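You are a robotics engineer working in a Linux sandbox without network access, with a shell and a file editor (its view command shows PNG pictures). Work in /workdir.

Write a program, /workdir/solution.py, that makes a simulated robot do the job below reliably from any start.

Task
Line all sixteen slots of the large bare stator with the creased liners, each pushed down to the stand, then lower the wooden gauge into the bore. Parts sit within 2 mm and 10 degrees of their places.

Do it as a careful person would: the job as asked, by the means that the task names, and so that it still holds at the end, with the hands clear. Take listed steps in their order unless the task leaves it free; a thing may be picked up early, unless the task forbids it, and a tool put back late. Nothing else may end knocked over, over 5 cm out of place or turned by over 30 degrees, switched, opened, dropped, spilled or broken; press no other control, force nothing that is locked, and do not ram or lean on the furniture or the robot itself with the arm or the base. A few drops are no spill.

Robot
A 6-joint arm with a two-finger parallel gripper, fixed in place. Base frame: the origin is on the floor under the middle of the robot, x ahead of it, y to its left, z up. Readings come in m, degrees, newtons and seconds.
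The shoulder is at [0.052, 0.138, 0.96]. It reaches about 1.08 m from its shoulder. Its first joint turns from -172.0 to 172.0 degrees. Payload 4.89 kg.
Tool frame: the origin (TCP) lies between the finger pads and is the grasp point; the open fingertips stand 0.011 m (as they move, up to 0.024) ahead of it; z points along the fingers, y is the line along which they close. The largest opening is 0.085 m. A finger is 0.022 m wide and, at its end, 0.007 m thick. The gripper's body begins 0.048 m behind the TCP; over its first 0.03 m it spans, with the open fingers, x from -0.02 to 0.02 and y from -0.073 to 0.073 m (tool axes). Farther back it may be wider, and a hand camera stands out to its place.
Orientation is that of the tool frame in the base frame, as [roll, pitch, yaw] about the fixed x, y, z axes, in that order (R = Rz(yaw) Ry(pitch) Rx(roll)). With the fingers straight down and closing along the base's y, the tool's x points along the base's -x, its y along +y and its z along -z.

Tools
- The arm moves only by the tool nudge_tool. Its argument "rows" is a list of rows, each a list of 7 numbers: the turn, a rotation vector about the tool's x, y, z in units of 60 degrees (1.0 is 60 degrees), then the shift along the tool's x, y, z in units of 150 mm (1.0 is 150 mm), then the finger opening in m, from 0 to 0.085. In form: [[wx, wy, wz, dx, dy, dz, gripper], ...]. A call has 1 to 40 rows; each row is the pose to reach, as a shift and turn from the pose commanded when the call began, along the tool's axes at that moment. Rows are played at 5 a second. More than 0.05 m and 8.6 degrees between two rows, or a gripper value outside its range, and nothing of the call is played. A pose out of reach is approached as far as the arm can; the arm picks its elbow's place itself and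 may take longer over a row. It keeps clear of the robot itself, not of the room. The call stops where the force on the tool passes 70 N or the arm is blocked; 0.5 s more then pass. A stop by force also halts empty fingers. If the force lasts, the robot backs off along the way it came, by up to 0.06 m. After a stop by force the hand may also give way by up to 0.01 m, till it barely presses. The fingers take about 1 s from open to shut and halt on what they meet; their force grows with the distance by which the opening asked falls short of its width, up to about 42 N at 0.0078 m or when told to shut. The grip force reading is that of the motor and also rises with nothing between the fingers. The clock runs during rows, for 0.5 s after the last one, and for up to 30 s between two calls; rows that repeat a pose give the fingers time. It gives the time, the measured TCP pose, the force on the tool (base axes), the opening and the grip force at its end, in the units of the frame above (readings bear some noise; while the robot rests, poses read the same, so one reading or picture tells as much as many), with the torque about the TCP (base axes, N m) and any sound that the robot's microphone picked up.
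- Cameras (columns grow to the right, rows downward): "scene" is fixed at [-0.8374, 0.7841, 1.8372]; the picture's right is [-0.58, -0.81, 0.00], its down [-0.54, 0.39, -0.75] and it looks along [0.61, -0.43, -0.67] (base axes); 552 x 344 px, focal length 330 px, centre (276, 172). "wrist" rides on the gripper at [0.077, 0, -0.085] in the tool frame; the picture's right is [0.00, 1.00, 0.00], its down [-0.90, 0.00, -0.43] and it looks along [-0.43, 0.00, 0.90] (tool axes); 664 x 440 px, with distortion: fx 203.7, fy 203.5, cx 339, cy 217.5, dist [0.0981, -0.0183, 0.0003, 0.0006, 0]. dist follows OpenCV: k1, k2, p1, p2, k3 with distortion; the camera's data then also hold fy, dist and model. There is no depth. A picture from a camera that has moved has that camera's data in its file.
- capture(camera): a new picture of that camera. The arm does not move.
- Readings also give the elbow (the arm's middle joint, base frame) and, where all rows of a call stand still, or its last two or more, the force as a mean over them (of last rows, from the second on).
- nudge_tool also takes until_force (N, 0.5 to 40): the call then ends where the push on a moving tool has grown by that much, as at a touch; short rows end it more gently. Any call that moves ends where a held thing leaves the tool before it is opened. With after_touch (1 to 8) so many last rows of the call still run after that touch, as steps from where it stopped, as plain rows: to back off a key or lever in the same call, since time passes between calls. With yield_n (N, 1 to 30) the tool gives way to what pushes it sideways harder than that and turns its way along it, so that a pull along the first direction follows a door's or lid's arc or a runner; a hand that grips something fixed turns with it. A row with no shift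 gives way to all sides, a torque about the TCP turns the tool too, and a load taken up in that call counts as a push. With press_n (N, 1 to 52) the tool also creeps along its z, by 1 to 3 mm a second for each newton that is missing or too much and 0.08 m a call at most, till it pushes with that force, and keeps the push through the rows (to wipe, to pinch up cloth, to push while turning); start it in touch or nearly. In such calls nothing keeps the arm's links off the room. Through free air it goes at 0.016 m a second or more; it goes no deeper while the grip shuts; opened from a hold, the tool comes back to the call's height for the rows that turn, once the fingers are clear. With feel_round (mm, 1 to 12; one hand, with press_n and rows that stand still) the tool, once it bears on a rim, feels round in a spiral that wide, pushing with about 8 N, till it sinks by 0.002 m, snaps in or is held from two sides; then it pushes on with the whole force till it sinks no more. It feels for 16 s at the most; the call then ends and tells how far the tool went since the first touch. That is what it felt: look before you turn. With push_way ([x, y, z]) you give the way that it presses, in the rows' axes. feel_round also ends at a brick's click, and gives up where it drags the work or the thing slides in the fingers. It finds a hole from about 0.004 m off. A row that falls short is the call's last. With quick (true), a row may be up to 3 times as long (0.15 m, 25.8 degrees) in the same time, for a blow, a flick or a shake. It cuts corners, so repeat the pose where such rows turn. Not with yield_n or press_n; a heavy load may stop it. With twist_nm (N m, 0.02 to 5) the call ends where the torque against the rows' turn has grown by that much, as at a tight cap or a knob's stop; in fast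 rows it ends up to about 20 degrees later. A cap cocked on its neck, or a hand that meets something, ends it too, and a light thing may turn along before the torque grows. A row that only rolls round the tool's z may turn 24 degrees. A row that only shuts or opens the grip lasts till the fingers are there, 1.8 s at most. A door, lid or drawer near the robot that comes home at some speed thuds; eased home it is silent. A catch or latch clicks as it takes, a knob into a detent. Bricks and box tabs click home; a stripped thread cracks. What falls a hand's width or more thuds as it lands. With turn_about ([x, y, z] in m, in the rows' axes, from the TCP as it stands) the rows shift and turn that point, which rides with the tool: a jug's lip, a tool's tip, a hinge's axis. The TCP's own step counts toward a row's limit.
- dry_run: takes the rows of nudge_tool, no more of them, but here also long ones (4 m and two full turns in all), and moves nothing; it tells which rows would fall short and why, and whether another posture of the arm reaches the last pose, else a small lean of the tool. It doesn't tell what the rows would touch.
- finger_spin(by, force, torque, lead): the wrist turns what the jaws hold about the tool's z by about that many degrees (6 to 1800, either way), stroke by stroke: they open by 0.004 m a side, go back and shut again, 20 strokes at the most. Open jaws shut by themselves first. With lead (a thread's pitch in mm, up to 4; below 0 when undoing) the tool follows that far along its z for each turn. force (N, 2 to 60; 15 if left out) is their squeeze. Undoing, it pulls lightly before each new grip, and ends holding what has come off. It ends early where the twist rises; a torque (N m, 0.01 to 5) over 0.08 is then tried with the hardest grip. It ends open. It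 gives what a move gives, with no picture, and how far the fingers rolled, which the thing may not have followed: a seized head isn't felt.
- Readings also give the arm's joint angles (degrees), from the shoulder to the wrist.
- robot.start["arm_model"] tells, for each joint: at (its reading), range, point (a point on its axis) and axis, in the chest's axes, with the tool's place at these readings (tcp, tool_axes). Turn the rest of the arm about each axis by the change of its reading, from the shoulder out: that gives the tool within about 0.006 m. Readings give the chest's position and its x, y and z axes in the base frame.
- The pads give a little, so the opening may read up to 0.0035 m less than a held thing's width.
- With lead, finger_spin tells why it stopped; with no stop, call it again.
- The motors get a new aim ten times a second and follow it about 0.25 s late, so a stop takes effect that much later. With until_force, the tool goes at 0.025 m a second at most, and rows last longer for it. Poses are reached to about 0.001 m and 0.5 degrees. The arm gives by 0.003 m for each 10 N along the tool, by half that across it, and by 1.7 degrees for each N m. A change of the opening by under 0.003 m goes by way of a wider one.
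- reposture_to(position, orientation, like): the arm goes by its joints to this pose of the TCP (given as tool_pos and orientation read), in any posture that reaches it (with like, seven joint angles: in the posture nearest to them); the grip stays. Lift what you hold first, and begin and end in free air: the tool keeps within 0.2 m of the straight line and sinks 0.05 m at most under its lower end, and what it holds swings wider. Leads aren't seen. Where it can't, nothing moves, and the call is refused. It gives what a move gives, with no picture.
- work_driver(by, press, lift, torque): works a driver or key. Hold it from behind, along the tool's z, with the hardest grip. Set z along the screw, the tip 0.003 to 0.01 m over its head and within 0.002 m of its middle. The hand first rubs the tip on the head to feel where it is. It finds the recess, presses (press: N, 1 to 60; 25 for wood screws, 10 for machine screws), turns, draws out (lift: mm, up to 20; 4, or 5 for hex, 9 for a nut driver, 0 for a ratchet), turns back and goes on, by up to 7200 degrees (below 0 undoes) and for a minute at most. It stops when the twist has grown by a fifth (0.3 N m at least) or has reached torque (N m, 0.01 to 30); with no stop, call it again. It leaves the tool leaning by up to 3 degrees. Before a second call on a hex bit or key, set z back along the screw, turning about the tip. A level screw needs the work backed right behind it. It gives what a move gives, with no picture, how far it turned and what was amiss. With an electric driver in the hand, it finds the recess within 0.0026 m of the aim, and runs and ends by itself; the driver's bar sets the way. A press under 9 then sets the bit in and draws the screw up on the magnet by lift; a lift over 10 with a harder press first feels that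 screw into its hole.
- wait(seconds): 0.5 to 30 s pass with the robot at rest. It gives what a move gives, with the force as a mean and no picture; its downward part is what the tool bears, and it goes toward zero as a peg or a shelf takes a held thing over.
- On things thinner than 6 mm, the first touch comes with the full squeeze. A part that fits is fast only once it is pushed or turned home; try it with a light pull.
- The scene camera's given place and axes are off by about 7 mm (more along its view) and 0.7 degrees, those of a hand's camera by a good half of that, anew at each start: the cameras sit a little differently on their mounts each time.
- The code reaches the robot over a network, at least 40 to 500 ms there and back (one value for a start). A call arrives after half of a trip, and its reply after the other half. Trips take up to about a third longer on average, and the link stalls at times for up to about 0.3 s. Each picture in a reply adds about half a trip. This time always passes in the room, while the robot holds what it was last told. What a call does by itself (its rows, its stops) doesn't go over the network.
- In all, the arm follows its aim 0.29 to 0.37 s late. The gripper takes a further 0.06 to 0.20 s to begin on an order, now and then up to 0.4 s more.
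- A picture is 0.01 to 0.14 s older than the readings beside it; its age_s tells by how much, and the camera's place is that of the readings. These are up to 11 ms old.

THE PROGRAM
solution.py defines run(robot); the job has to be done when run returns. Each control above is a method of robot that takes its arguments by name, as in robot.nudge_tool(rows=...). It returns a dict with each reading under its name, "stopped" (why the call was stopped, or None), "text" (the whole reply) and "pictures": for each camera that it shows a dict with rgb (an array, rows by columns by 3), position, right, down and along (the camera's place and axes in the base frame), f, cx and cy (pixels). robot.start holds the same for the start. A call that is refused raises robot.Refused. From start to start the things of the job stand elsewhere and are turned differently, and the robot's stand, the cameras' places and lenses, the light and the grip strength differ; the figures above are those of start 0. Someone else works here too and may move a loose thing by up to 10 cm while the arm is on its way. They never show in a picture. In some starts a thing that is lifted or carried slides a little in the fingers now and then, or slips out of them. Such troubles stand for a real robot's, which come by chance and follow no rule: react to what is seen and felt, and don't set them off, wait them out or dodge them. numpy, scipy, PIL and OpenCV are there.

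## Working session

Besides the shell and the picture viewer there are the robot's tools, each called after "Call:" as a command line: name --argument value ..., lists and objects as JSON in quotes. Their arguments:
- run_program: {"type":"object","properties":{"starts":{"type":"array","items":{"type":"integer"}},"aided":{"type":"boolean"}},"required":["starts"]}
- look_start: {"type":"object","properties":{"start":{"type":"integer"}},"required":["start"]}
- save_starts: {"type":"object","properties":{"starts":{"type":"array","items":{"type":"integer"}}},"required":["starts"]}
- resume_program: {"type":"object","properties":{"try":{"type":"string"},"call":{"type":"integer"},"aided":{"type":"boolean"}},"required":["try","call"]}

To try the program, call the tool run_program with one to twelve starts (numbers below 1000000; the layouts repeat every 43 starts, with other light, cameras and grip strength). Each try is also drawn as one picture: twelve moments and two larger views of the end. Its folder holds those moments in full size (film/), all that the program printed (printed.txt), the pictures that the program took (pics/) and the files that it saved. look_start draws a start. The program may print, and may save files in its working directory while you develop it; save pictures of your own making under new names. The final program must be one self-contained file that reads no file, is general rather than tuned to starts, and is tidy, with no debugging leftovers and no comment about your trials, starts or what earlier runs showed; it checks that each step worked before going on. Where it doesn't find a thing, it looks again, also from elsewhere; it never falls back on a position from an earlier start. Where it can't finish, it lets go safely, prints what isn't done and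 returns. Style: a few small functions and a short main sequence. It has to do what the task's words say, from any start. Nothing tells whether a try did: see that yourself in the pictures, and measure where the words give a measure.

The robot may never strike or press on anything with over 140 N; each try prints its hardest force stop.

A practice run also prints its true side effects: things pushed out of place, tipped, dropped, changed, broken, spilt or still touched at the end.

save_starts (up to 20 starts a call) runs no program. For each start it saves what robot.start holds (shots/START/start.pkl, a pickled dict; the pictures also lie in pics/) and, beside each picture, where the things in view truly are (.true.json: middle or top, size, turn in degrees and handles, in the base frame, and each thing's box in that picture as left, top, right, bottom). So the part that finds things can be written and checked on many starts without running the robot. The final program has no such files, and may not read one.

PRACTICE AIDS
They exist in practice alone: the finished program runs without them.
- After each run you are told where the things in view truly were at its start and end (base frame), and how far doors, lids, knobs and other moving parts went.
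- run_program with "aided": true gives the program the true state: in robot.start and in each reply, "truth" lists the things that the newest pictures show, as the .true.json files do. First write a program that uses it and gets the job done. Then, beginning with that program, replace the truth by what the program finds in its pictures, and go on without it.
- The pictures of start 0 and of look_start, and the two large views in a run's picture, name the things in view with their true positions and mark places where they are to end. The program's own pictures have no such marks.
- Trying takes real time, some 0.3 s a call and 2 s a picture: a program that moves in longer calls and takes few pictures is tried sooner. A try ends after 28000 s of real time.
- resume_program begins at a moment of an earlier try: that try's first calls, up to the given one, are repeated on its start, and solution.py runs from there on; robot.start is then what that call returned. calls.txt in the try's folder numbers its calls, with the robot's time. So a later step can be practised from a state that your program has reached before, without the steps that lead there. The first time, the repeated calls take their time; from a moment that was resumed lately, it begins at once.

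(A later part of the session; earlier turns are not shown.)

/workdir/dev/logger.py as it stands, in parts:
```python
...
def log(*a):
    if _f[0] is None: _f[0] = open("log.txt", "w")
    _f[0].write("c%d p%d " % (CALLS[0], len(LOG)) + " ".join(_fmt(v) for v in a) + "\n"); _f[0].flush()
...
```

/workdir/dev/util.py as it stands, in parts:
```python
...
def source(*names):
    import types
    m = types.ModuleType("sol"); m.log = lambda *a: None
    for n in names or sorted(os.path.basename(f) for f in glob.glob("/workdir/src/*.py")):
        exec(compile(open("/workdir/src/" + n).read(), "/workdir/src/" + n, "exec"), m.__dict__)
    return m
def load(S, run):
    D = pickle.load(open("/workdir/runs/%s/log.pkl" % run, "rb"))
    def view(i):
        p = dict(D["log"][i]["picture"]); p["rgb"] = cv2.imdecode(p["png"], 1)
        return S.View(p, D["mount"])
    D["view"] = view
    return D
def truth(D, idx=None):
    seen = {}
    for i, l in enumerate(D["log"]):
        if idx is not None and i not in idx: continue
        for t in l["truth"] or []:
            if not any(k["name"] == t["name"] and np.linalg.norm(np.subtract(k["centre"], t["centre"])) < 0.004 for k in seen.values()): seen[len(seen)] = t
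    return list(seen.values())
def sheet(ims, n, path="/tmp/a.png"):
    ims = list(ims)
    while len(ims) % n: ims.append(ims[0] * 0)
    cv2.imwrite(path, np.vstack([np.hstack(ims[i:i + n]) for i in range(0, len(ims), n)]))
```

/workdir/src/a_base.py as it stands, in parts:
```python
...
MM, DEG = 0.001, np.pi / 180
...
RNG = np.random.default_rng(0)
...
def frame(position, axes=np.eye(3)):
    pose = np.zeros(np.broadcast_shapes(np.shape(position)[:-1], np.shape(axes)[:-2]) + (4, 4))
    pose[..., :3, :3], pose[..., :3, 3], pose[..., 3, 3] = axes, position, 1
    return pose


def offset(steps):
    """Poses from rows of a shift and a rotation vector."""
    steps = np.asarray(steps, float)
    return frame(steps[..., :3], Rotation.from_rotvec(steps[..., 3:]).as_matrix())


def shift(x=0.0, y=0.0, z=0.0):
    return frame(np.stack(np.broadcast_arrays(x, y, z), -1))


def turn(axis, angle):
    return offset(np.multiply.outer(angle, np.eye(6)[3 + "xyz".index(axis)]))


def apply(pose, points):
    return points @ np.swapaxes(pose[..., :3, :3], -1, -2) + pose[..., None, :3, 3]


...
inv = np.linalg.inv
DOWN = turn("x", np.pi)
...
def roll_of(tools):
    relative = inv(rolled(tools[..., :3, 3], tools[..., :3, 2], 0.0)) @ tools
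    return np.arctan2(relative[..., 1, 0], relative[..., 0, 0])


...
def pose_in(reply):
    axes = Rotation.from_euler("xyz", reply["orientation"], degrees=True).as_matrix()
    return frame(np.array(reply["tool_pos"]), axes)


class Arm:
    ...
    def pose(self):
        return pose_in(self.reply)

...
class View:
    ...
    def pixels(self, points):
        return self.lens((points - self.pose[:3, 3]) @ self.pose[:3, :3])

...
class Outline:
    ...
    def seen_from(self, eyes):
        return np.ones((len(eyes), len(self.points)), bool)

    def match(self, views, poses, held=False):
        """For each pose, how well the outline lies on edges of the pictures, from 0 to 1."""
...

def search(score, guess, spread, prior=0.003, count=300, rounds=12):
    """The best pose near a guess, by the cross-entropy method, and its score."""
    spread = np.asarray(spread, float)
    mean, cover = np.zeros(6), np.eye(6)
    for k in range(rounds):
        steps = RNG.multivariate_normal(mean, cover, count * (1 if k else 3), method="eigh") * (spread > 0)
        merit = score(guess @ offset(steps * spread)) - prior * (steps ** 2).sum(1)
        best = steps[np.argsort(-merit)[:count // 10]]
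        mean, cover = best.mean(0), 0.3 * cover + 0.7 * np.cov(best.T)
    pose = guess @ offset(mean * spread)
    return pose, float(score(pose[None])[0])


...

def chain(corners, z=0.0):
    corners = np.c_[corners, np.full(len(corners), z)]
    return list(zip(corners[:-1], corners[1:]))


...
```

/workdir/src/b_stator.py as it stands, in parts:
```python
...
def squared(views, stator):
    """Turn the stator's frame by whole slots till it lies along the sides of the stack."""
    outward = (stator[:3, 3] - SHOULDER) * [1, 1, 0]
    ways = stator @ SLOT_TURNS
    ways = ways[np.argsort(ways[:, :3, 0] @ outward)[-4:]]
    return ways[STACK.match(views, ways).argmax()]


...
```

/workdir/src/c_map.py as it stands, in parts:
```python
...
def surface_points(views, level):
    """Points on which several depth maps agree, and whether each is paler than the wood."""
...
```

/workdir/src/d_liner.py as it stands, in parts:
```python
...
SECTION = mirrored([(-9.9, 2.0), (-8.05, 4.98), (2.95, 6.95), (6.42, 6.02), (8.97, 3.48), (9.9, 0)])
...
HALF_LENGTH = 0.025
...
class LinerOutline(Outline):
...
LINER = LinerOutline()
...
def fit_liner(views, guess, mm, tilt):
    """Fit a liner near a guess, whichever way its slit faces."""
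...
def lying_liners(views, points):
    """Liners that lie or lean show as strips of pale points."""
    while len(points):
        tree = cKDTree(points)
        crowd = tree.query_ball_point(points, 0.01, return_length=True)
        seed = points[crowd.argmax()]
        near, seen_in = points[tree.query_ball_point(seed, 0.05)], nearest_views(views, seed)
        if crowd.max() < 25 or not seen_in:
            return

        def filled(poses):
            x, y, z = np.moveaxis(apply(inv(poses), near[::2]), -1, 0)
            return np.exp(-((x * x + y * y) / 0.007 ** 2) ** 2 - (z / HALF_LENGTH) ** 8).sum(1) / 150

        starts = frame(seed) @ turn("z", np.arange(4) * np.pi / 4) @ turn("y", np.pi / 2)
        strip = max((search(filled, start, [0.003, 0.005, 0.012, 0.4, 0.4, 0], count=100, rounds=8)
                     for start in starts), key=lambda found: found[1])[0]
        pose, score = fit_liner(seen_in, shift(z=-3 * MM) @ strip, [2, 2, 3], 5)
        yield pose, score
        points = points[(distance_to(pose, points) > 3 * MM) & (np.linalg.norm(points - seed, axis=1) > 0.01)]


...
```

View /tmp/a.png

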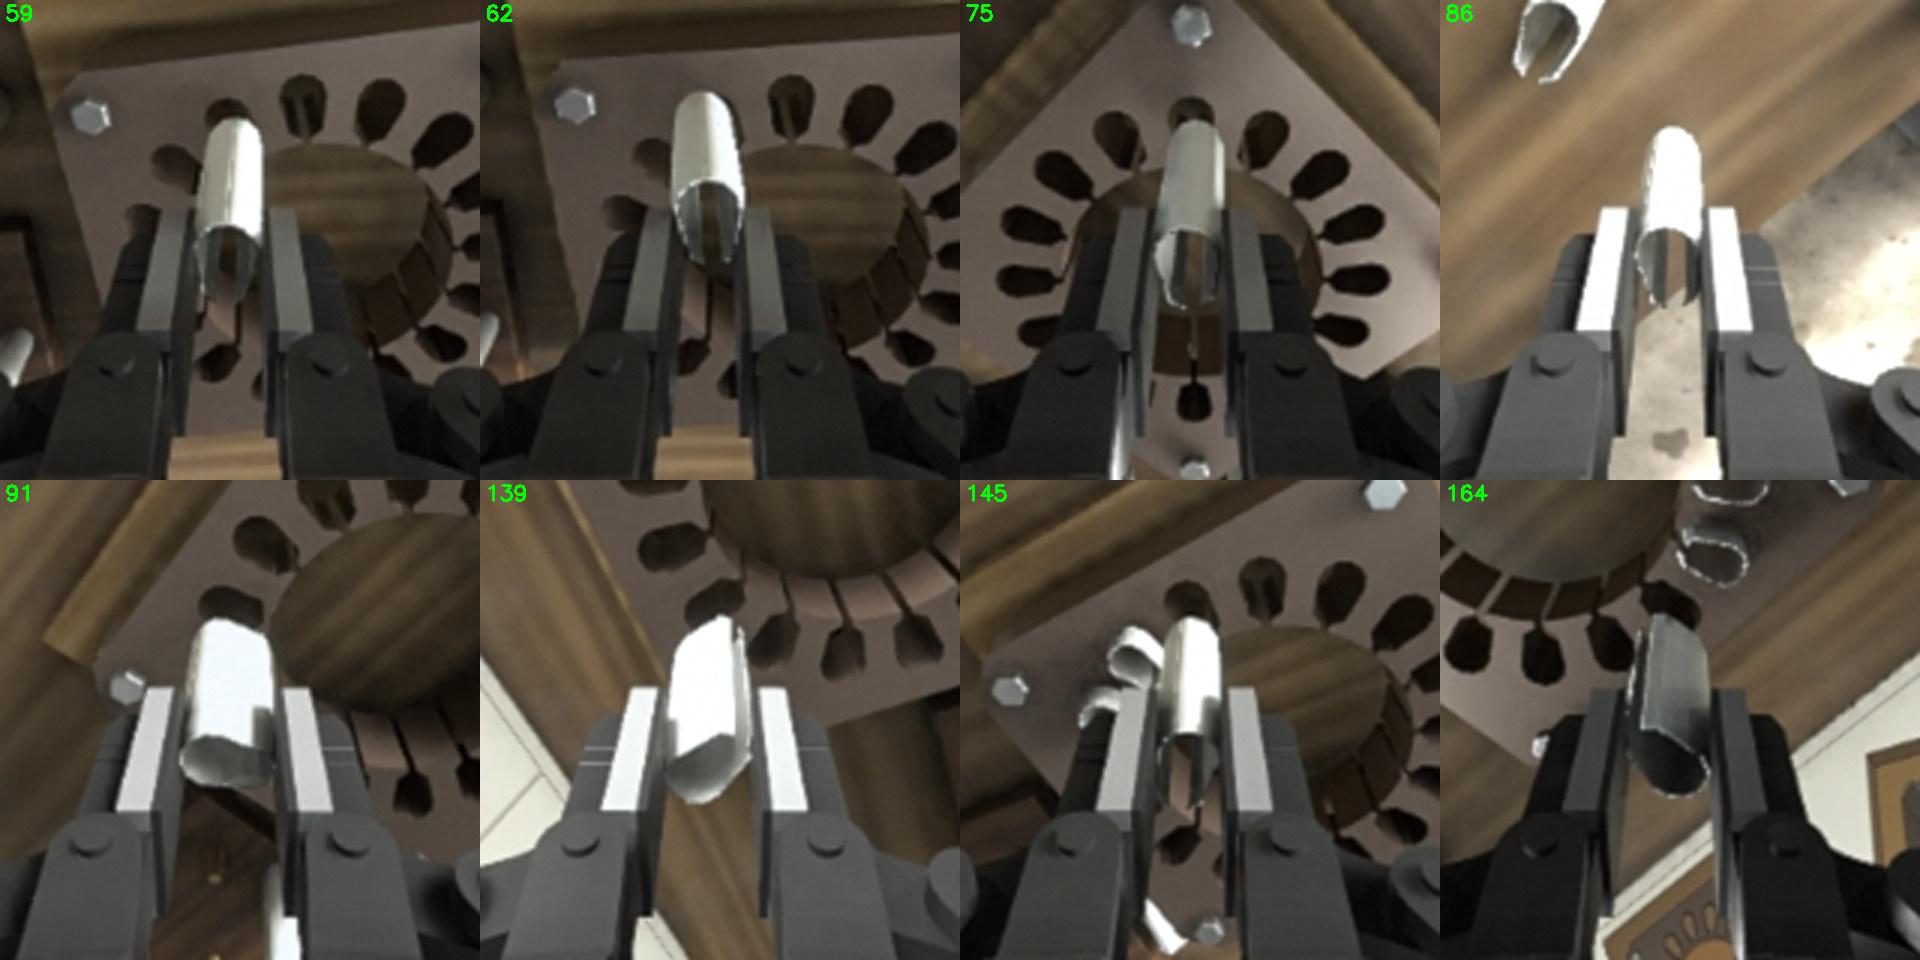

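```bash
cd /workdir; cat > dev/hand2.py <<'E'
from util import *
import re
S=source(); D=load(S,sys.argv[1])
plan=None
for line in open('/workdir/runs/%s/log.txt'%sys.argv[1]):
    if ' job ' in line:
        xs=[np.array(m.split(),float) for m in re.findall(r' x\[([^\]]*)\]',line)]
        plan=np.degrees(np.arctan2(xs[0][1],xs[0][0])-np.arctan2(xs[1][1],xs[1][0])); print('--- planned',round((plan+180)%360-180))
    if 'in hand' in line and 'gauge' not in line:
        i=int(line.split()[1][1:])-1
        l=D['log'][i]; tool=S.pose_in(l['last'])
        ts=[t for t in l['truth'] if 'liner' in t['name']]
        t=min(ts,key=lambda t:np.linalg.norm(np.array(t['centre'])-S.apply(tool,np.array([[0,0,0.035]]))[0]))
        yaw=(t['yaw']-np.degrees(np.arctan2(tool[1,0],tool[0,0]))+180)%360-180
        print(i,'rel',S.apply(S.inv(tool),np.array([t['centre']]))[0]*1000,'yaw %.0f'%yaw,'tilt',t.get('tilt'),l['last']['gripper_width'],l['last']['gripper_force'])
E
cd dev; python3 hand2.py 014_start27; grep -n "" ../runs/014_start27/calls.txt | sed -n '664,674p' | cut -c1-250
```

```text
--- planned 30
58 rel [ 4.58  0.81 35.69] yaw -1 tilt 2 0.014 25.5
59 rel [ 4.51  0.44 36.22] yaw -2 tilt 2 0.0137 26.0
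60 rel [ 4.74  0.67 36.21] yaw -1 tilt 2 0.0137 26.2
61 rel [12.14 -0.64 36.8 ] yaw 4 tilt 5 0.0119 25.3
62 rel [12.19 -0.98 36.68] yaw 3 tilt 2 0.0119 25.9
63 rel [12.62 -0.69 37.2 ] yaw 4 tilt 2 0.0119 25.4
64 rel [12.67 -0.42 36.84] yaw 3 tilt 3 0.0119 25.8
65 rel [12.45 -0.62 36.82] yaw 3 tilt 2 0.0119 25.2
66 rel [12.59 -0.11 37.54] yaw 4 tilt 3 0.0119 24.9
67 rel [12.44  0.12 37.23] yaw 4 tilt 3 0.0119 26.3
68 rel [12.75 -0.53 36.72] yaw 3 tilt 2 0.0119 25.9
69 rel [12.11 -0.85 36.93] yaw 4 tilt 3 0.0119 25.8
--- planned 0
74 rel [ 3.94  0.85 36.11] yaw 5 tilt 2 0.014 25.5
75 rel [ 3.33  1.3  36.48] yaw 7 tilt 2 0.0135 25.4
76 rel [ 3.46  0.32 36.57] yaw 6 tilt 1 0.0135 25.8
77 rel [ 3.31  0.79 36.28] yaw 7 tilt 1 0.0135 25.9
78 rel [ 2.99  0.92 36.33] yaw 6 tilt 2 0.0135 25.7
79 rel [ 2.96  0.19 35.57] yaw 7 tilt 1 0.0135 25.4
80 rel [ 2.26  0.95 35.86] yaw 7 tilt 2 0.0135 26.0
81 rel [ 2.6  -0.06 36.05] yaw 7 tilt 1 0.0135 25.6
82 rel [ 2.39  0.68 35.81] yaw 7 tilt 1 0.0135 25.6
83 rel [ 3.12  0.53 35.36] yaw 7 tilt 1 0.0135 25.9
84 rel [ 3.01  0.55 35.98] yaw 7 tilt 0 0.0135 26.0
85 rel [ 2.87  0.37 36.11] yaw 7 tilt 3 0.0135 25.7
--- planned 75
90 rel [ 1.05  0.18 36.2 ] yaw 75 tilt 0 0.0197 25.3
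--- planned 135
138 rel [-0.32 -0.46 34.8 ] yaw 136 tilt 1 0.0181 26.5
--- planned 0
141 rel [-0.42 -0.12 34.6 ] yaw 0 tilt 1 0.0136 25.7
--- planned 30
144 rel [-0.66 -0.69 34.7 ] yaw -8 tilt 1 0.0139 25.5
145 rel [-1.23 -0.46 35.4 ] yaw -8 tilt 1 0.0139 26.0
146 rel [-0.97 -0.13 35.7 ] yaw -8 tilt 1 0.0139 26.3
147 rel [-1.26 -0.06 35.09] yaw -8 tilt 1 0.0139 25.6
148 rel [-1.38 -0.87 35.28] yaw -8 tilt 1 0.0139 25.8
149 rel [-0.93  0.01 34.99] yaw -8 tilt 1 0.0139 26.0
150 rel [-1.34 -0.33 35.38] yaw -9 tilt 1 0.0139 26.1
151 rel [-1.06 -0.55 35.28] yaw -9 tilt 1 0.0139 25.3
152 rel [-1.06 -0.87 35.18] yaw -8 tilt 1 0.0139 26.0
153 rel [-1.24 -0.18 35.58] yaw -9 tilt 1 0.0139 26.0
154 rel [-1.11 -0.11 35.08] yaw -8 tilt 1 0.0139 25.4
155 rel [-1.2  -0.88 35.61] yaw -8 tilt 2 0.0139 26.3
--- planned -165
160 rel [ 1.57 -0.32 34.89] yaw -178 tilt 1 0.0135 25.8
--- planned -135
163 rel [ 0.04  0.47 36.  ] yaw -139 tilt 1 0.0176 25.8
164 rel [ 0.38 -0.01 36.31] yaw -139 tilt 1 0.0176 26.1
165 rel [ 0.47 -0.2  36.3 ] yaw -139 tilt 1 0.0176 25.8
166 rel [ 0.49 -0.37 36.3 ] yaw -140 tilt 1 0.0176 25.6
--- planned 75
169 rel [-0.22 -0.5  35.  ] yaw 75 tilt 0 0.0195 26.1
--- planned -165
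172 rel [-0.22 -0.01 35.7 ] yaw -177 tilt 1 0.0135 25.8
173 rel [-0.78 -0.78 35.49] yaw -178 tilt 0 0.0135 25.6
174 rel [-0.53 -0.37 35.6 ] yaw -176 tilt 1 0.0135 25.8
--- planned -120
177 rel [ 0.84  0.14 35.5 ] yaw -122 tilt 0 0.0186 25.5
--- planned 105
180 rel [ 1.03  0.09 36.1 ] yaw 107 tilt 0 0.0196 26.1
--- planned 135
183 rel [-0.22 -0.4  36.  ] yaw 137 tilt 0 0.0178 25.4
--- planned 105
186 rel [ 0.5   0.28 35.5 ] yaw 108 tilt 0 0.0196 26.1
--- planned -180
189 rel [ 1.08  0.22 35.29] yaw 178 tilt 0 0.0135 25.9
--- planned 120
192 rel [ 0.49 -0.31 36.  ] yaw 120 tilt 1 0.0192 25.6
--- planned -84
--- planned 15
332 rel [-1.62  0.23 35.6 ] yaw 3 tilt 0 0.0137 25.7
333 rel [-1.7  -0.05 35.19] yaw 4 tilt 0 0.0137 25.8
334 rel [-1.63  0.33 35.6 ] yaw 4 tilt 0 0.0137 25.9
335 rel [-2.06  0.17 35.31] yaw 4 tilt 1 0.0137 26.3
336 rel [-1.21 -0.12 35.4 ] yaw 4 tilt 0 0.0137 26.2
337 rel [-0.94  0.46 35.11] yaw 4 tilt 1 0.0137 25.9
338 rel [-1.71 -0.44 35.18] yaw 4 tilt 1 0.0137 26.0
339 rel [-1.58 -0.11 34.89] yaw 4 tilt 1 0.0137 26.3
340 rel [-0.99  0.07 35.31] yaw 4 tilt 1 0.0137 26.1
341 rel [-1.68 -0.2  35.09] yaw 4 tilt 2 0.0137 26.5
342 rel [-1.13  0.51 35.13] yaw 4 tilt 1 0.0137 26.0
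343 rel [-0.98  0.03 35.  ] yaw 4 tilt 1 0.0137 25.8
--- planned 105
348 rel [-0.32 -0.83 34.99] yaw 107 tilt 1 0.0195 25.8
664:664 961.9 s capture
665:665 963.1 s nudge_tool
666:666 964.8 s nudge_tool
667:667 965.9 s nudge_tool
668:668 966.0 s capture
669:669 967.4 s nudge_tool
670:670 970.1 s nudge_tool
671:671 972.3 s nudge_tool
672:672 974.4 s nudge_tool
673:673 975.9 s nudge_tool
674:674 979.0 s nudge_tool
```

```bash
cd /workdir; cat dev/st2.py | head -40; cat > dev/map1.py <<'E'
from util import *
S=source(); D=load(S,sys.argv[1]); S.TAG=['']
idx=[i for i,l in enumerate(D['log']) if l['tag']=='survey']
k=int(sys.argv[2]); idx=idx[45*k:45*k+45]
views=[D['view'](i) for i in idx]; st=D['stator']; level=st[2,3]-0.061
t=time.time(); pts,pale=S.surface_points(views,level); print(time.time()-t,len(pts))
loc=S.apply(S.inv(st),pts)
H=np.zeros((330,520),np.float32)
r=np.rint((0.26-loc[:,0])/0.002).astype(int); c=np.rint((0.52-loc[:,1])/0.002).astype(int); ok=(r>=0)&(r<330)&(c>=0)&(c<520)
np.maximum.at(H,(r[ok],c[ok]),pts[ok,2]-level+0.01)
im=cv2.applyColorMap(np.uint8(np.clip(H/0.09,0,1)*255),cv2.COLORMAP_TURBO); im[H==0]=0
im=cv2.resize(im,None,fx=3,fy=3,interpolation=cv2.INTER_NEAREST)
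for t in truth(D,idx):
    u,v,_=S.apply(S.inv(st),np.array([t['centre']]))[0]
    cv2.circle(im,(int((0.52-v)/0.002*3),int((0.26-u)/0.002*3)),24,(255,255,255),1)
for w in views:
    u,v,_=S.apply(S.inv(st),w.pose[None,:3,3])[0]; cv2.circle(im,(int((0.52-v)/0.002*3),int((0.26-u)/0.002*3)),3,(255,0,255),-1)
cv2.imwrite('/tmp/a.png',im)
sheet([views[j].rgb[:,:,::-1] for j in (2,5,8,11,20,37)],3,'/tmp/b.png')
E
cd dev; python3 map1.py 014_start27 0
```

```text
import sys; sys.path.insert(0,'/workdir/dev')
from util import *
S=source('a_base.py','b_stator.py'); unit=S.unit; UP=S.UP; MM=0.001
F=230; W,H=400,300
class Depth:
    def __init__(s, a, b, bench):
        base=b.pose[:3,3]-a.pose[:3,3]; x=unit(base); y=unit(np.cross(-UP,x)); s.axes=np.c_[x,y,np.cross(x,y)]; s.eye=a.pose[:3,3]
        col,row=np.meshgrid(np.arange(-W,W),np.arange(-H,H))
        rays=np.dstack([col/F,row/F,np.ones(col.shape)])@s.axes.T
        h=s.eye[2]-bench; fb=F*np.linalg.norm(base); low=int(fb/(h+0.03)); n=int(np.ceil((fb/(h-0.11)-low)/16)*16)
        ims=[v.sample(np.uint8(np.sqrt(v.rgb*255.0)),v.pose[:3,3]+rays) for v in (a,b)]
        ok=[S.past_fingers(rays@v.pose[:3,:3]) for v in (a,b)]
        m=cv2.StereoSGBM_create(low,n,3,P1=216,P2=1300,disp12MaxDiff=1,preFilterCap=31,uniquenessRatio=10,speckleWindowSize=30,speckleRange=1,mode=cv2.STEREO_SGBM_MODE_HH)
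        d=m.compute(*ims)/16
        good=(d>low)&ok[0]&np.take_along_axis(ok[1],np.clip(col+W-d.astype(int),0,2*W-1),1)
        s.depth=np.where(good,fb/np.maximum(d,1),np.nan).astype(np.float32); s.points=(s.eye+rays*s.depth[...,None])[good]; s.rgb=ims[0]
    def probe(s,P):
        q=(P-s.eye)@s.axes; u=np.clip(np.round(q[:,:2]/q[:,2:]*F).astype(int)+[W,H],0,[2*W-1,2*H-1])
        return s.depth[u[:,1],u[:,0]]-q[:,2], s.rgb[u[:,1],u[:,0]]
def fuse(V, bench):
    maps=[Depth(a,b,bench) for a,b in zip(V,V[1:]) if 0.02<np.linalg.norm(a.pose[:3,3]-b.pose[:3,3])<0.07]
    P=np.concatenate([m.points[(m.points[:,2]>bench+0.005)&(m.points[:,2]<bench+0.11)] for m in maps])
    key=np.round(P/0.002).astype(int); P=np.unique(key@[1<<20,1<<10,1],return_index=True)[1]; P=key[P]*0.002
    agree=np.zeros(len(P)); through=np.zeros(len(P)); col=np.zeros((len(P),3))
    for m in maps:
        gap,rgb=m.probe(P); a=np.abs(gap)<0.003; agree+=a; through+=gap>0.005; col+=a[:,None]*rgb
    return P,agree,through,col/np.maximum(agree,1)[:,None]
def top(P,col,st,res=0.001):
    q=S.apply(np.linalg.inv(st),P); o=np.argsort(P[:,2]); u=np.round((q[o,1]+0.48)/res).astype(int); v=np.round((q[o,0]+0.32)/res).astype(int)
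    im=np.zeros((int(0.48/res),int(0.96/res),3),np.uint8); ok=(u>=0)&(u<im.shape[1]-1)&(v>=0)&(v<im.shape[0]-1)
    for du in (0,1):
        for dv in (0,1): im[v[ok]+dv,u[ok]+du]=col[o][ok]
    return im
def heat(z): return cv2.applyColorMap(np.uint8(np.clip((z-0.735)/0.09,0,1)*255)[:,None],cv2.COLORMAP_TURBO)[:,0]
if __name__=='__main__':
    out=[]
    for r in sys.argv[1:]:
        D=load(S,r); V=[D['view'](i) for i,l in enumerate(D['log']) if l['tag']=='survey']; st=S.squared([D['view'](i) for i in range(1,11)],D['stator']); print(st[:3,0])
        t=time.time(); P,a,th,col=fuse(V,0.74); k=(a>=3)&(a>th); print(time.time()-t,len(P),k.sum())
        out+=[top(P[k],heat(P[k,2]),st),top(P[k],col[k][:,::-1],st)]
17.734779119491577 380116
```

View /tmp/a.png

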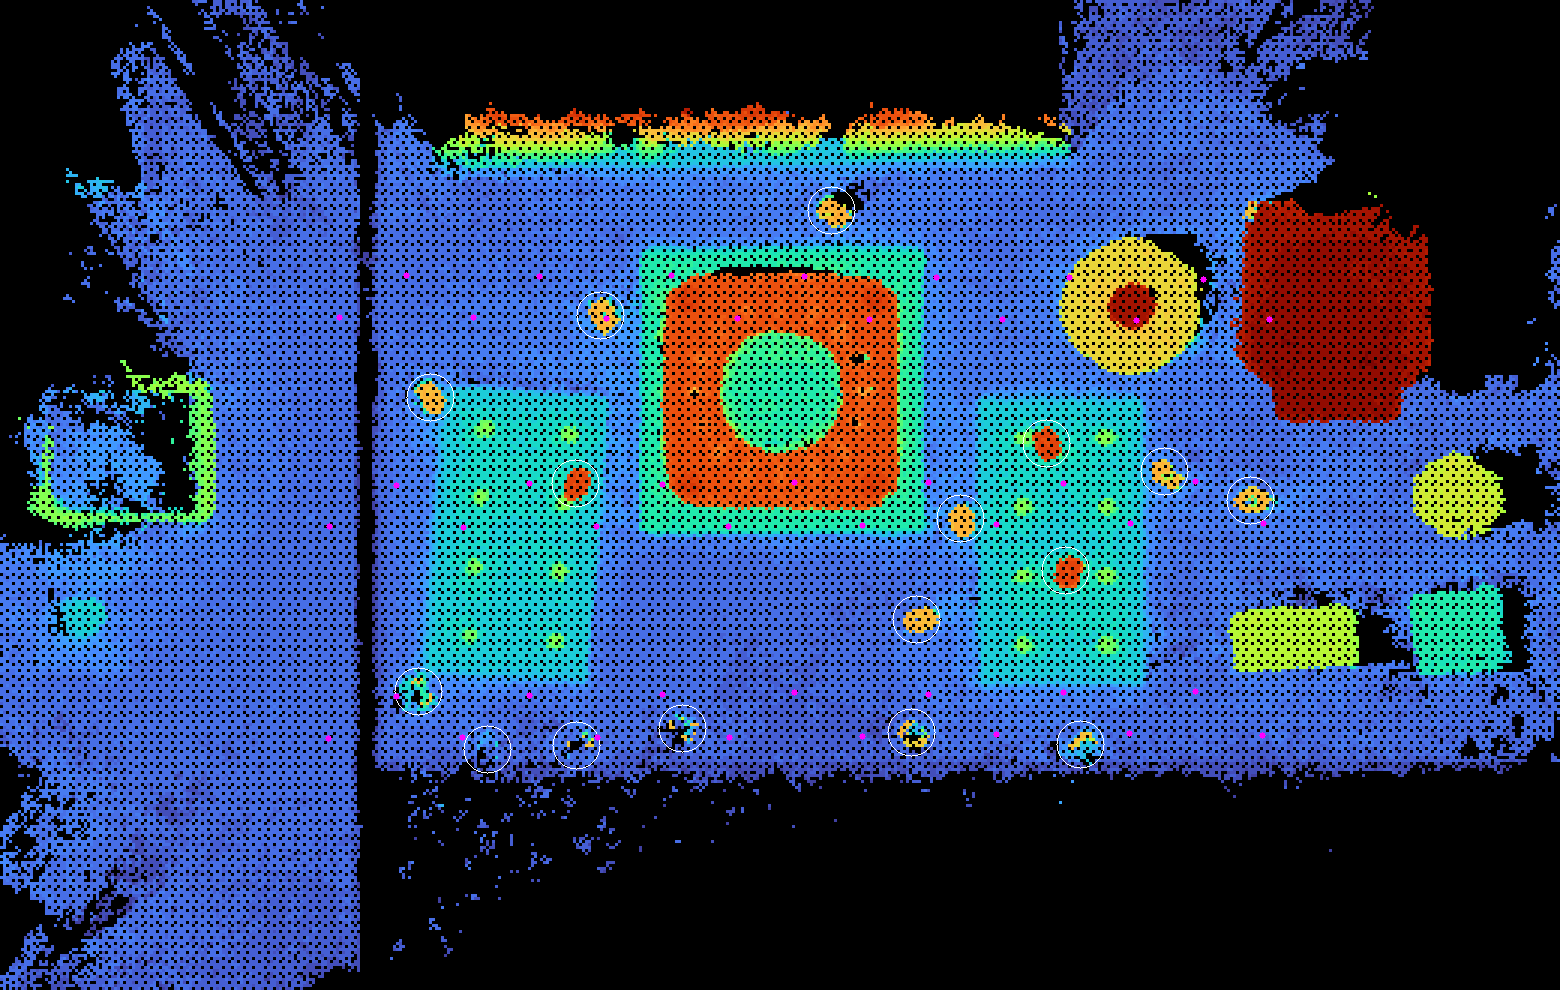

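View /tmp/b.png

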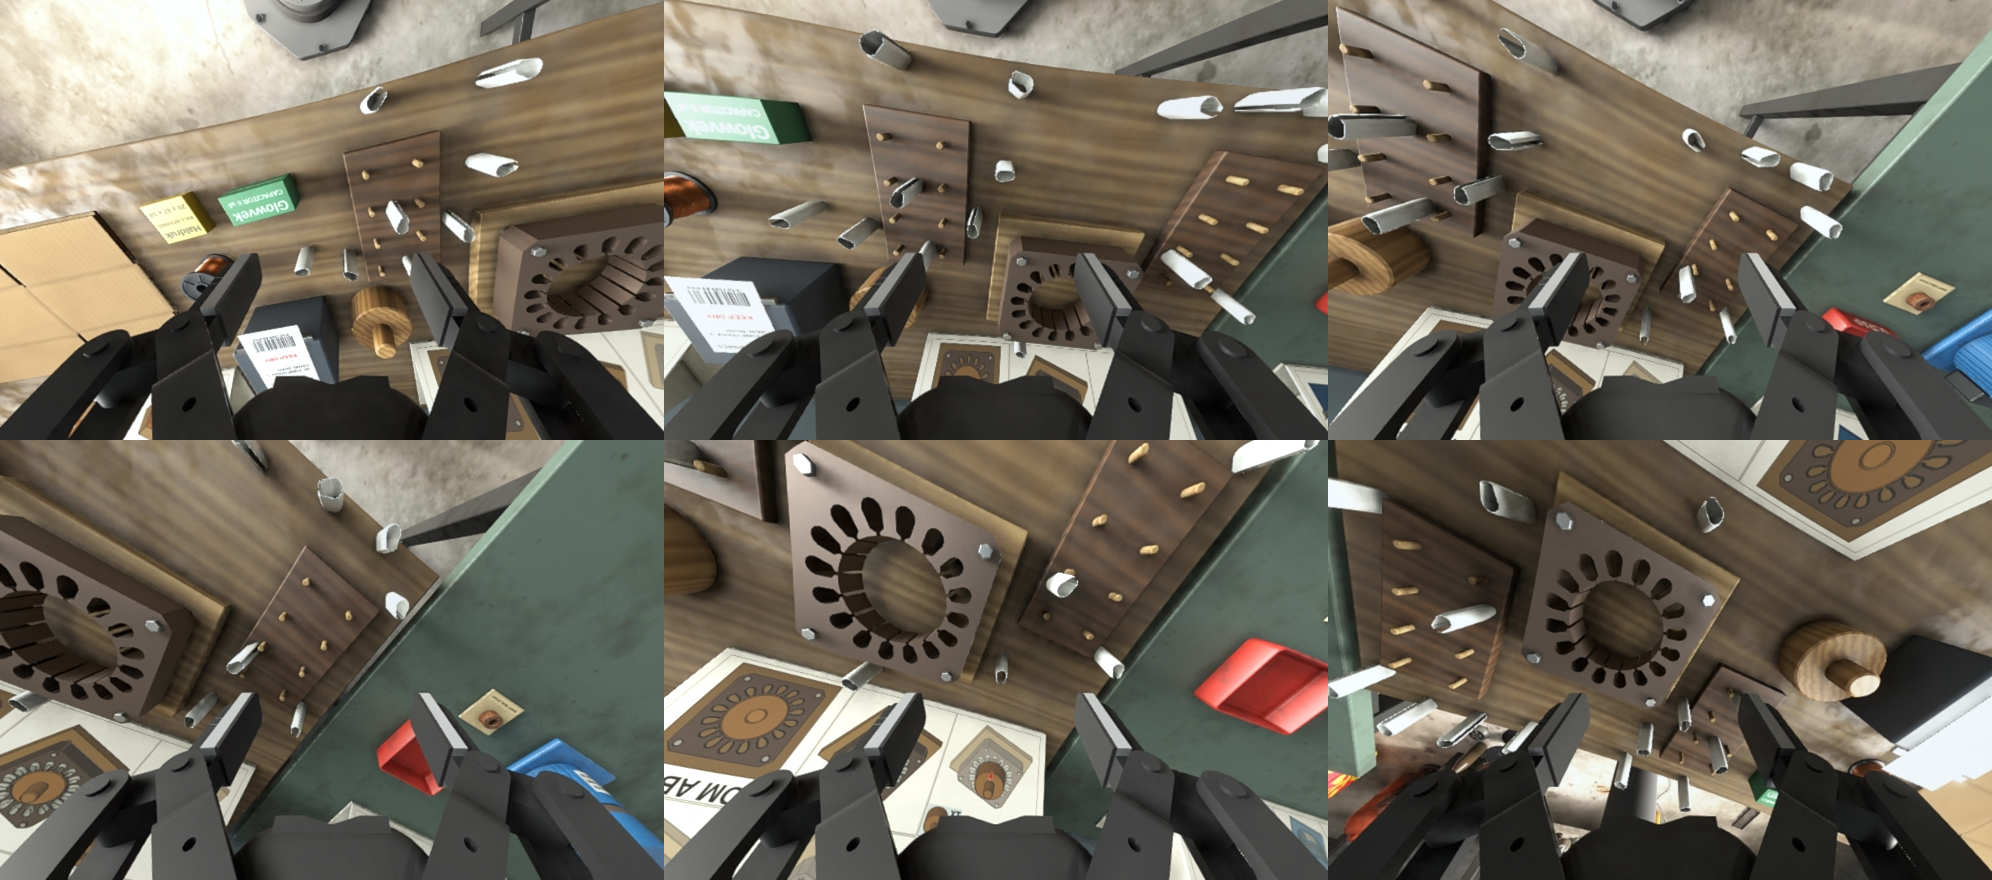

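```bash
cd /workdir/dev; python3 - <<'E'
from util import *
S=source(); D=load(S,'013_start21')
st=S.squared([D['view'](i) for i in range(1,11)],D['stator'])
for i,l in enumerate(D['log']):
    if l['tag']=='survey' and i%4==0:
        v=D['view'](i); print(i,S.apply(S.inv(st),v.pose[None,:3,3])[0]*1000,np.degrees(S.roll_of(S.pose_in(l['last']))) if 'last' in l else '', v.pose[:3,2])
print(len(D['log']))
import json,glob
U=[]
for f in sorted(glob.glob('/workdir/shots/*/pics/*scene.true.json'))[:2]: print(f, open(f).read()[:600])
E
```

```text
12 [-249.23 -335.59  190.47] -17.810569326541973 [ 0.3  0.3 -0.9]
16 [-250.32 -175.08  191.97] -2.514503450864157 [ 0.3  0.3 -0.9]
20 [-249.65  -15.48  188.36] 12.249698041565718 [ 0.3  0.3 -0.9]
24 [-250.39  145.52  190.96] 25.00783896625395 [ 0.3  0.3 -0.9]
28 [-249.43  304.55  188.96] 35.09969507532551 [ 0.3  0.3 -0.9]
32 [-182.9   260.77  191.16] 30.12516570601868 [ 0.3  0.3 -0.9]
36 [-117.8   162.96  190.96] 22.261336966315497 [ 0.3  0.3 -0.9]
40 [-80.71  25.7  190.96] 12.488414143426851 [ 0.3  0.3 -0.9]
44 [ -79.54 -136.3   192.06] 0.9101318775195641 [ 0.3  0.3 -0.9]
48 [ -79.37 -294.05  190.66] -10.805810356836588 [ 0.3  0.3 -0.9]
51
/workdir/shots/0/pics/000_scene.true.json {"time_s": 0.0, "things": [{"name": "creased slot liner", "centre": [0.333, 0.834, 0.765], "size": [0.02, 0.014, 0.05], "yaw": 120.0, "tilt": 0, "foot_top_z": [0.74, 0.79], "box": [99, 211, 107, 222]}, {"name": "creased slot liner", "centre": [0.332, 0.909, 0.765], "size": [0.02, 0.014, 0.05], "yaw": -56.0, "tilt": 0, "foot_top_z": [0.74, 0.79], "box": [80, 219, 89, 230]}, {"name": "creased slot liner", "centre": [0.372, 0.846, 0.765], "size": [0.02, 0.014, 0.05], "yaw": 13.0, "tilt": 0, "foot_top_z": [0.74, 0.79], "box": [94, 207, 100, 217]}, {"name": "creased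 slot liner", "centre": [0.217, 0
/workdir/shots/1/pics/000_scene.true.json {"time_s": 0.0, "things": [{"name": "creased slot liner", "centre": [0.245, 0.856, 0.779], "size": [0.02, 0.014, 0.05], "yaw": -146.0, "tilt": 0, "foot_top_z": [0.754, 0.804], "box": [122, 237, 131, 247]}, {"name": "creased slot liner", "centre": [0.338, 0.583, 0.765], "size": [0.02, 0.014, 0.05], "yaw": -96.0, "tilt": 0, "foot_top_z": [0.74, 0.79], "box": [173, 187, 179, 197]}, {"name": "creased slot liner", "centre": [0.175, 0.754, 0.765], "size": [0.02, 0.014, 0.05], "yaw": 171.0, "tilt": 0, "foot_top_z": [0.74, 0.79], "box": [158, 234, 165, 245]}, {"name": "creased slot liner", "centre": [
```

```bash
cd /workdir; python3 - <<'E'
import re
p='src/a_base.py'; s=open(p).read()
a=s.index('def search('); b=s.index('def chain(')
s=s[:a]+'''def search(score, spread, start=0.0, prior=0.003, count=300, rounds=12):
    """The best six numbers within a spread, by the cross-entropy method, and their score."""
    spread = np.asarray(spread, float)
    mean, cover = np.zeros(6), np.eye(6)
    for k in range(rounds):
        steps = RNG.multivariate_normal(mean, cover, count * (1 if k else 3), method="eigh") * (spread > 0)
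        merit = score(start + steps * spread) - prior * (steps ** 2).sum(1)
        best = steps[np.argsort(-merit)[:count // 10]]
        mean, cover = best.mean(0), 0.3 * cover + 0.7 * np.cov(best.T)
    return start + mean * spread, float(score((start + mean * spread)[None])[0])


def fit(outline, views, guess, mm, degrees, held=False, **options):
    """The pose near a guess in which an outline matches the pictures best, and its score."""
    step, score = search(lambda steps: outline.match(views, guess @ offset(steps), held),
                         np.r_[np.multiply(mm, MM), np.multiply(degrees, DEG)], **options)
    return guess @ offset(step), score


'''+s[b:]
open(p,'w').write(s)
p='src/d_liner.py'; s=open(p).read()
a=s.index('        def filled('); b=s.index('        pose, score = fit_liner(seen_in')
s=s[:a]+'''        def filled(steps):
            x, y, z = np.moveaxis(apply(inv(laid(steps)), near[::2]), -1, 0)
            return np.exp(-((x * x + y * y) / 0.007 ** 2) ** 2 - (z / HALF_LENGTH) ** 8).sum(1) / 150

        def laid(steps):
            return frame(seed) @ turn("z", steps[..., 5]) @ turn("y", np.pi / 2) @ offset(steps * [1, 1, 1, 0, 1, 0])

        strip = laid(max((search(filled, [0.003, 0.005, 0.012, 0, 0.4, 0.4], np.eye(6)[5] * angle, count=100, rounds=8)
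                          for angle in np.arange(4) * np.pi / 4), key=lambda found: found[1])[0])
'''+s[b:]
open(p,'w').write(s)
E
cat > dev/hand3.py <<'E'
from util import *
import re
S=source(); globals().update({k:v for k,v in S.__dict__.items() if not k.startswith('__') and k not in('load','truth','sheet','source')})
def cases(run):
    D=load(S,run)
    for line in open('/workdir/runs/%s/log.txt'%run):
        if ' job ' in line:
            xs=[np.array(m.split(),float) for m in re.findall(r' x\[([^\]]*)\]',line)]
            plan=np.arctan2(xs[0][1],xs[0][0])-np.arctan2(xs[1][1],xs[1][0]); n=0
        if 'in hand' in line and 'gauge' not in line:
            n+=1
            if n in (3,5,6,7,8,9,10): continue
            i=int(line.split()[1][1:])-1
            l=D['log'][i]; tool=S.pose_in(l['last'])
            ts=[t for t in l['truth'] if 'liner' in t['name']]
            t=min(ts,key=lambda t:np.linalg.norm(np.array(t['centre'])-S.apply(tool,np.array([[0,0,0.035]]))[0]))
            yield i,D['view'](i),tool,shift(z=0.035)@DOWN@turn('z',plan),l['last']['gripper_width'],t
RIM3=np.c_[SECTION,np.zeros(len(SECTION))]
def held(view,tool,grip,width,PZ,PP):
    pivot=shift(z=0.015)
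    def moved(steps):
        g=pivot@offset(steps*[1,0,1,1,1,0])@inv(pivot)@grip@turn('z',steps[...,5])
        across=apply(pivot@offset(steps*[0,0,0,0,0,0])@inv(pivot)@grip@turn('z',steps[...,5]),RIM3)[...,1]
        return shift(y=steps[...,1]-(across.max(-1)+across.min(-1))/2)@g, np.ptp(across,axis=-1)
    def score(steps):
        g,w=moved(steps)
        return LINER.match([view],tool@g,True)-0.003*((steps[:,2]/PZ)**2+(steps[:,4]/PP)**2)-0.02*np.minimum(((w-width-0.0003)/0.001)**2,5)
    grid=np.zeros((29,6,9,6)); grid[...,0],grid[...,2],grid[...,5]=np.meshgrid(np.arange(-14,15)*MM,np.arange(-3,13,3)*MM,np.arange(-40,41,10)*DEG,indexing='ij')
    grid=grid.reshape(-1,6); sc=score(grid)
    out=[search(score,[1*MM,.4*MM,1.5*MM,.7*DEG,2*DEG,4*DEG],g,prior=0.001,count=150,rounds=10) for g in grid[np.argsort(-sc)[:4]]]
    st,s=max(out,key=lambda f:f[1])
    return moved(st)[0],s
if __name__=='__main__':
  C=list(cases(sys.argv[1]))
  for PZ,PP in ((1*MM,1*DEG),(3*MM,2*DEG),(30*MM,2*DEG)):
    E=[]; t0=time.time()
    for i,v,tool,grip,w,t in C:
        g,s=held(v,tool,grip,w,PZ,PP); p=tool@g
        e=tool[:3,:3].T@(p[:3,3]-t['centre'])*1000; ey=(np.degrees(np.arctan2(p[1,0],p[0,0]))-t['yaw']+180)%360-180
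        tilt=np.degrees(np.arccos(p[2,2])); E.append([*e,ey,tilt-t['tilt']])
        if PZ==3*MM: print(i,'%.2f'%s,g[:3,3]*1000,'err',e,'%.1f'%ey,'tilt %.1f %d'%(tilt,t['tilt']))
    E=np.array(E); print(PZ,'mean',E.mean(0),'sd',E.std(0),'max',np.abs(E).max(0),(time.time()-t0)/len(C))
E
cd dev; python3 hand3.py 014_start27
```

```text
0.001 mean [-0.87  0.08  0.09  0.06  0.01] sd [0.59 0.59 0.73 8.21 0.6 ] max [ 2.55  1.3   2.29 21.44  1.41] 0.14619766054926692
58 0.66 [ 2.71  0.05 38.81] err [-1.86 -0.76  3.12] 0.9 tilt 1.6 2
59 0.65 [ 4.01  1.07 35.58] err [-0.5   0.63 -0.64] 9.9 tilt 1.2 2
61 0.66 [10.18 -0.46 39.63] err [-1.96  0.18  2.83] 4.8 tilt 4.5 5
68 0.68 [11.5   0.04 37.58] err [-1.25  0.57  0.87] 6.9 tilt 1.6 2
69 0.70 [11.55 -0.19 37.77] err [-0.56  0.66  0.85] 6.5 tilt 2.6 3
74 0.62 [ 1.59  1.13 38.35] err [-2.35  0.28  2.24] 1.7 tilt 1.9 2
75 0.63 [ 0.79  1.23 38.53] err [-2.54 -0.07  2.05] -2.1 tilt 2.1 2
77 0.61 [ 0.78  0.97 38.56] err [-2.54  0.18  2.28] -1.5 tilt 0.7 1
84 0.61 [ 0.72  0.82 38.77] err [-2.28  0.27  2.79] -2.9 tilt 0.9 0
85 0.67 [-1.85  0.93 42.83] err [-4.72  0.56  6.72] 4.1 tilt 1.3 3
90 0.69 [-1.01 -0.41 37.84] err [-2.07 -0.58  1.63] 1.7 tilt 0.8 0
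138 0.68 [-1.91 -0.48 37.44] err [-1.59 -0.01  2.64] -0.9 tilt 1.6 1
141 0.62 [-2.91  0.58 37.65] err [-2.49  0.7   3.05] 0.6 tilt 1.5 1
144 0.59 [-0.16  0.6  32.72] err [ 0.5   1.29 -1.98] 21.3 tilt 1.2 1
145 0.59 [-3.41 -0.28 39.61] err [-2.18  0.19  4.21] 0.0 tilt 1.8 1
147 0.58 [-2.71 -0.02 36.98] err [-1.44  0.04  1.89] 5.7 tilt 1.7 1
154 0.60 [-2.45  0.22 36.47] err [-1.34  0.33  1.38] 3.6 tilt 1.5 1
155 0.67 [-3.52 -0.35 37.88] err [-2.31  0.53  2.28] -4.7 tilt 1.0 2
160 0.72 [-0.85 -0.79 37.47] err [-2.42 -0.47  2.57] 0.1 tilt 1.6 1
163 0.61 [-4.98  0.63 42.98] err [-5.02  0.16  6.98] 8.5 tilt 2.2 1
164 0.62 [-4.26  0.3  42.09] err [-4.64  0.31  5.78] 4.1 tilt 2.1 1
166 0.62 [-3.4   0.2  40.06] err [-3.89  0.57  3.76] 6.8 tilt 1.2 1
169 0.76 [-3.64 -0.54 38.74] err [-3.43 -0.04  3.74] -1.3 tilt 1.7 0
172 0.72 [-2.77 -0.67 38.16] err [-2.55 -0.65  2.46] -0.1 tilt 1.7 1
173 0.71 [-2.02 -0.59 37.45] err [-1.24  0.19  1.96] 2.1 tilt 0.6 0
177 0.66 [-4.29 -0.72 41.76] err [-5.14 -0.86  6.26] -1.4 tilt 2.1 0
180 0.58 [-1.43 -0.5  38.08] err [-2.46 -0.59  1.98] -1.3 tilt 0.8 0
183 0.52 [-0.57 -0.09 36.61] err [-0.35  0.31  0.61] -0.3 tilt 1.2 0
186 0.54 [-1.05 -0.11 35.59] err [-1.55 -0.39  0.09] -19.1 tilt 0.5 0
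189 0.71 [-0.5   0.2  37.45] err [-1.58 -0.02  2.15] 0.9 tilt 0.6 0
192 0.57 [-2.62 -0.43 38.46] err [-3.12 -0.11  2.46] -5.8 tilt 0.6 1
332 0.59 [-3.37  0.06 36.29] err [-1.75 -0.17  0.69] -0.1 tilt 0.8 0
333 0.61 [-1.72 -0.02 33.89] err [-0.02  0.03 -1.3 ] -0.3 tilt 0.3 0
335 0.59 [-2.39  0.36 34.2 ] err [-0.34  0.2  -1.11] -0.1 tilt 0.6 1
342 0.59 [-1.92 -0.23 33.54] err [-0.79 -0.74 -1.58] -5.7 tilt 1.0 1
343 0.65 [-3.48  0.83 37.79] err [-2.5   0.79  2.79] -1.5 tilt 1.7 1
348 0.61 [-2.23  0.01 36.83] err [-1.92  0.83  1.84] -11.5 tilt 1.1 1
0.003 mean [-2.11  0.12  2.17  0.8   0.32] sd [1.33 0.5  2.09 6.28 0.74] max [ 5.14  1.29  6.98 21.26  2.06] 0.1310584222948229
0.03 mean [-3.07  0.05  3.79  0.22  0.44] sd [1.86 0.51 3.   6.33 1.01] max [ 7.49  1.28  9.97 21.22  2.44] 0.1419897208342681
```

```bash
cd /workdir; cat > dev/hand4.py <<'E'
from hand3 import *
C={c[0]:c for c in cases('014_start27')}
ims=[]
for i in (90,138,141,163,169,186,348,144):
    _,v,tool,grip,w,t=C[i]
    g=inv(tool)@frame(np.array(t['centre']))@turn('z',t['yaw']*DEG); g[:3,:3]=(DOWN@turn('z',np.arctan2(*(inv(DOWN)@g)[[1,0],0])))[:3,:3]
    ac=apply(frame(np.zeros(3),g[:3,:3]),RIM3)[:,1]; g[1,3]=-(ac.max()+ac.min())/2
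    K=10; x0,y0=305,195
    im=cv2.resize(np.uint8(v.rgb[y0:y0+90,x0:x0+50+10,::-1]),None,fx=K,fy=K,interpolation=cv2.INTER_CUBIC)
    eye=inv(tool@g)@v.pose; seen=LINER.seen_from(eye[None,:3,3])[0]
    for p,s in zip(v.pixels(apply(tool@g,LINER.points)),seen):
        if s: cv2.circle(im,tuple(np.int32((p-[x0,y0]+0.5)*K)),2,(0,0,255),-1)
    ims.append(im[:,60:540])
sheet(ims,4)
E
cd dev; python3 hand4.py
```

```text
(no output)
```

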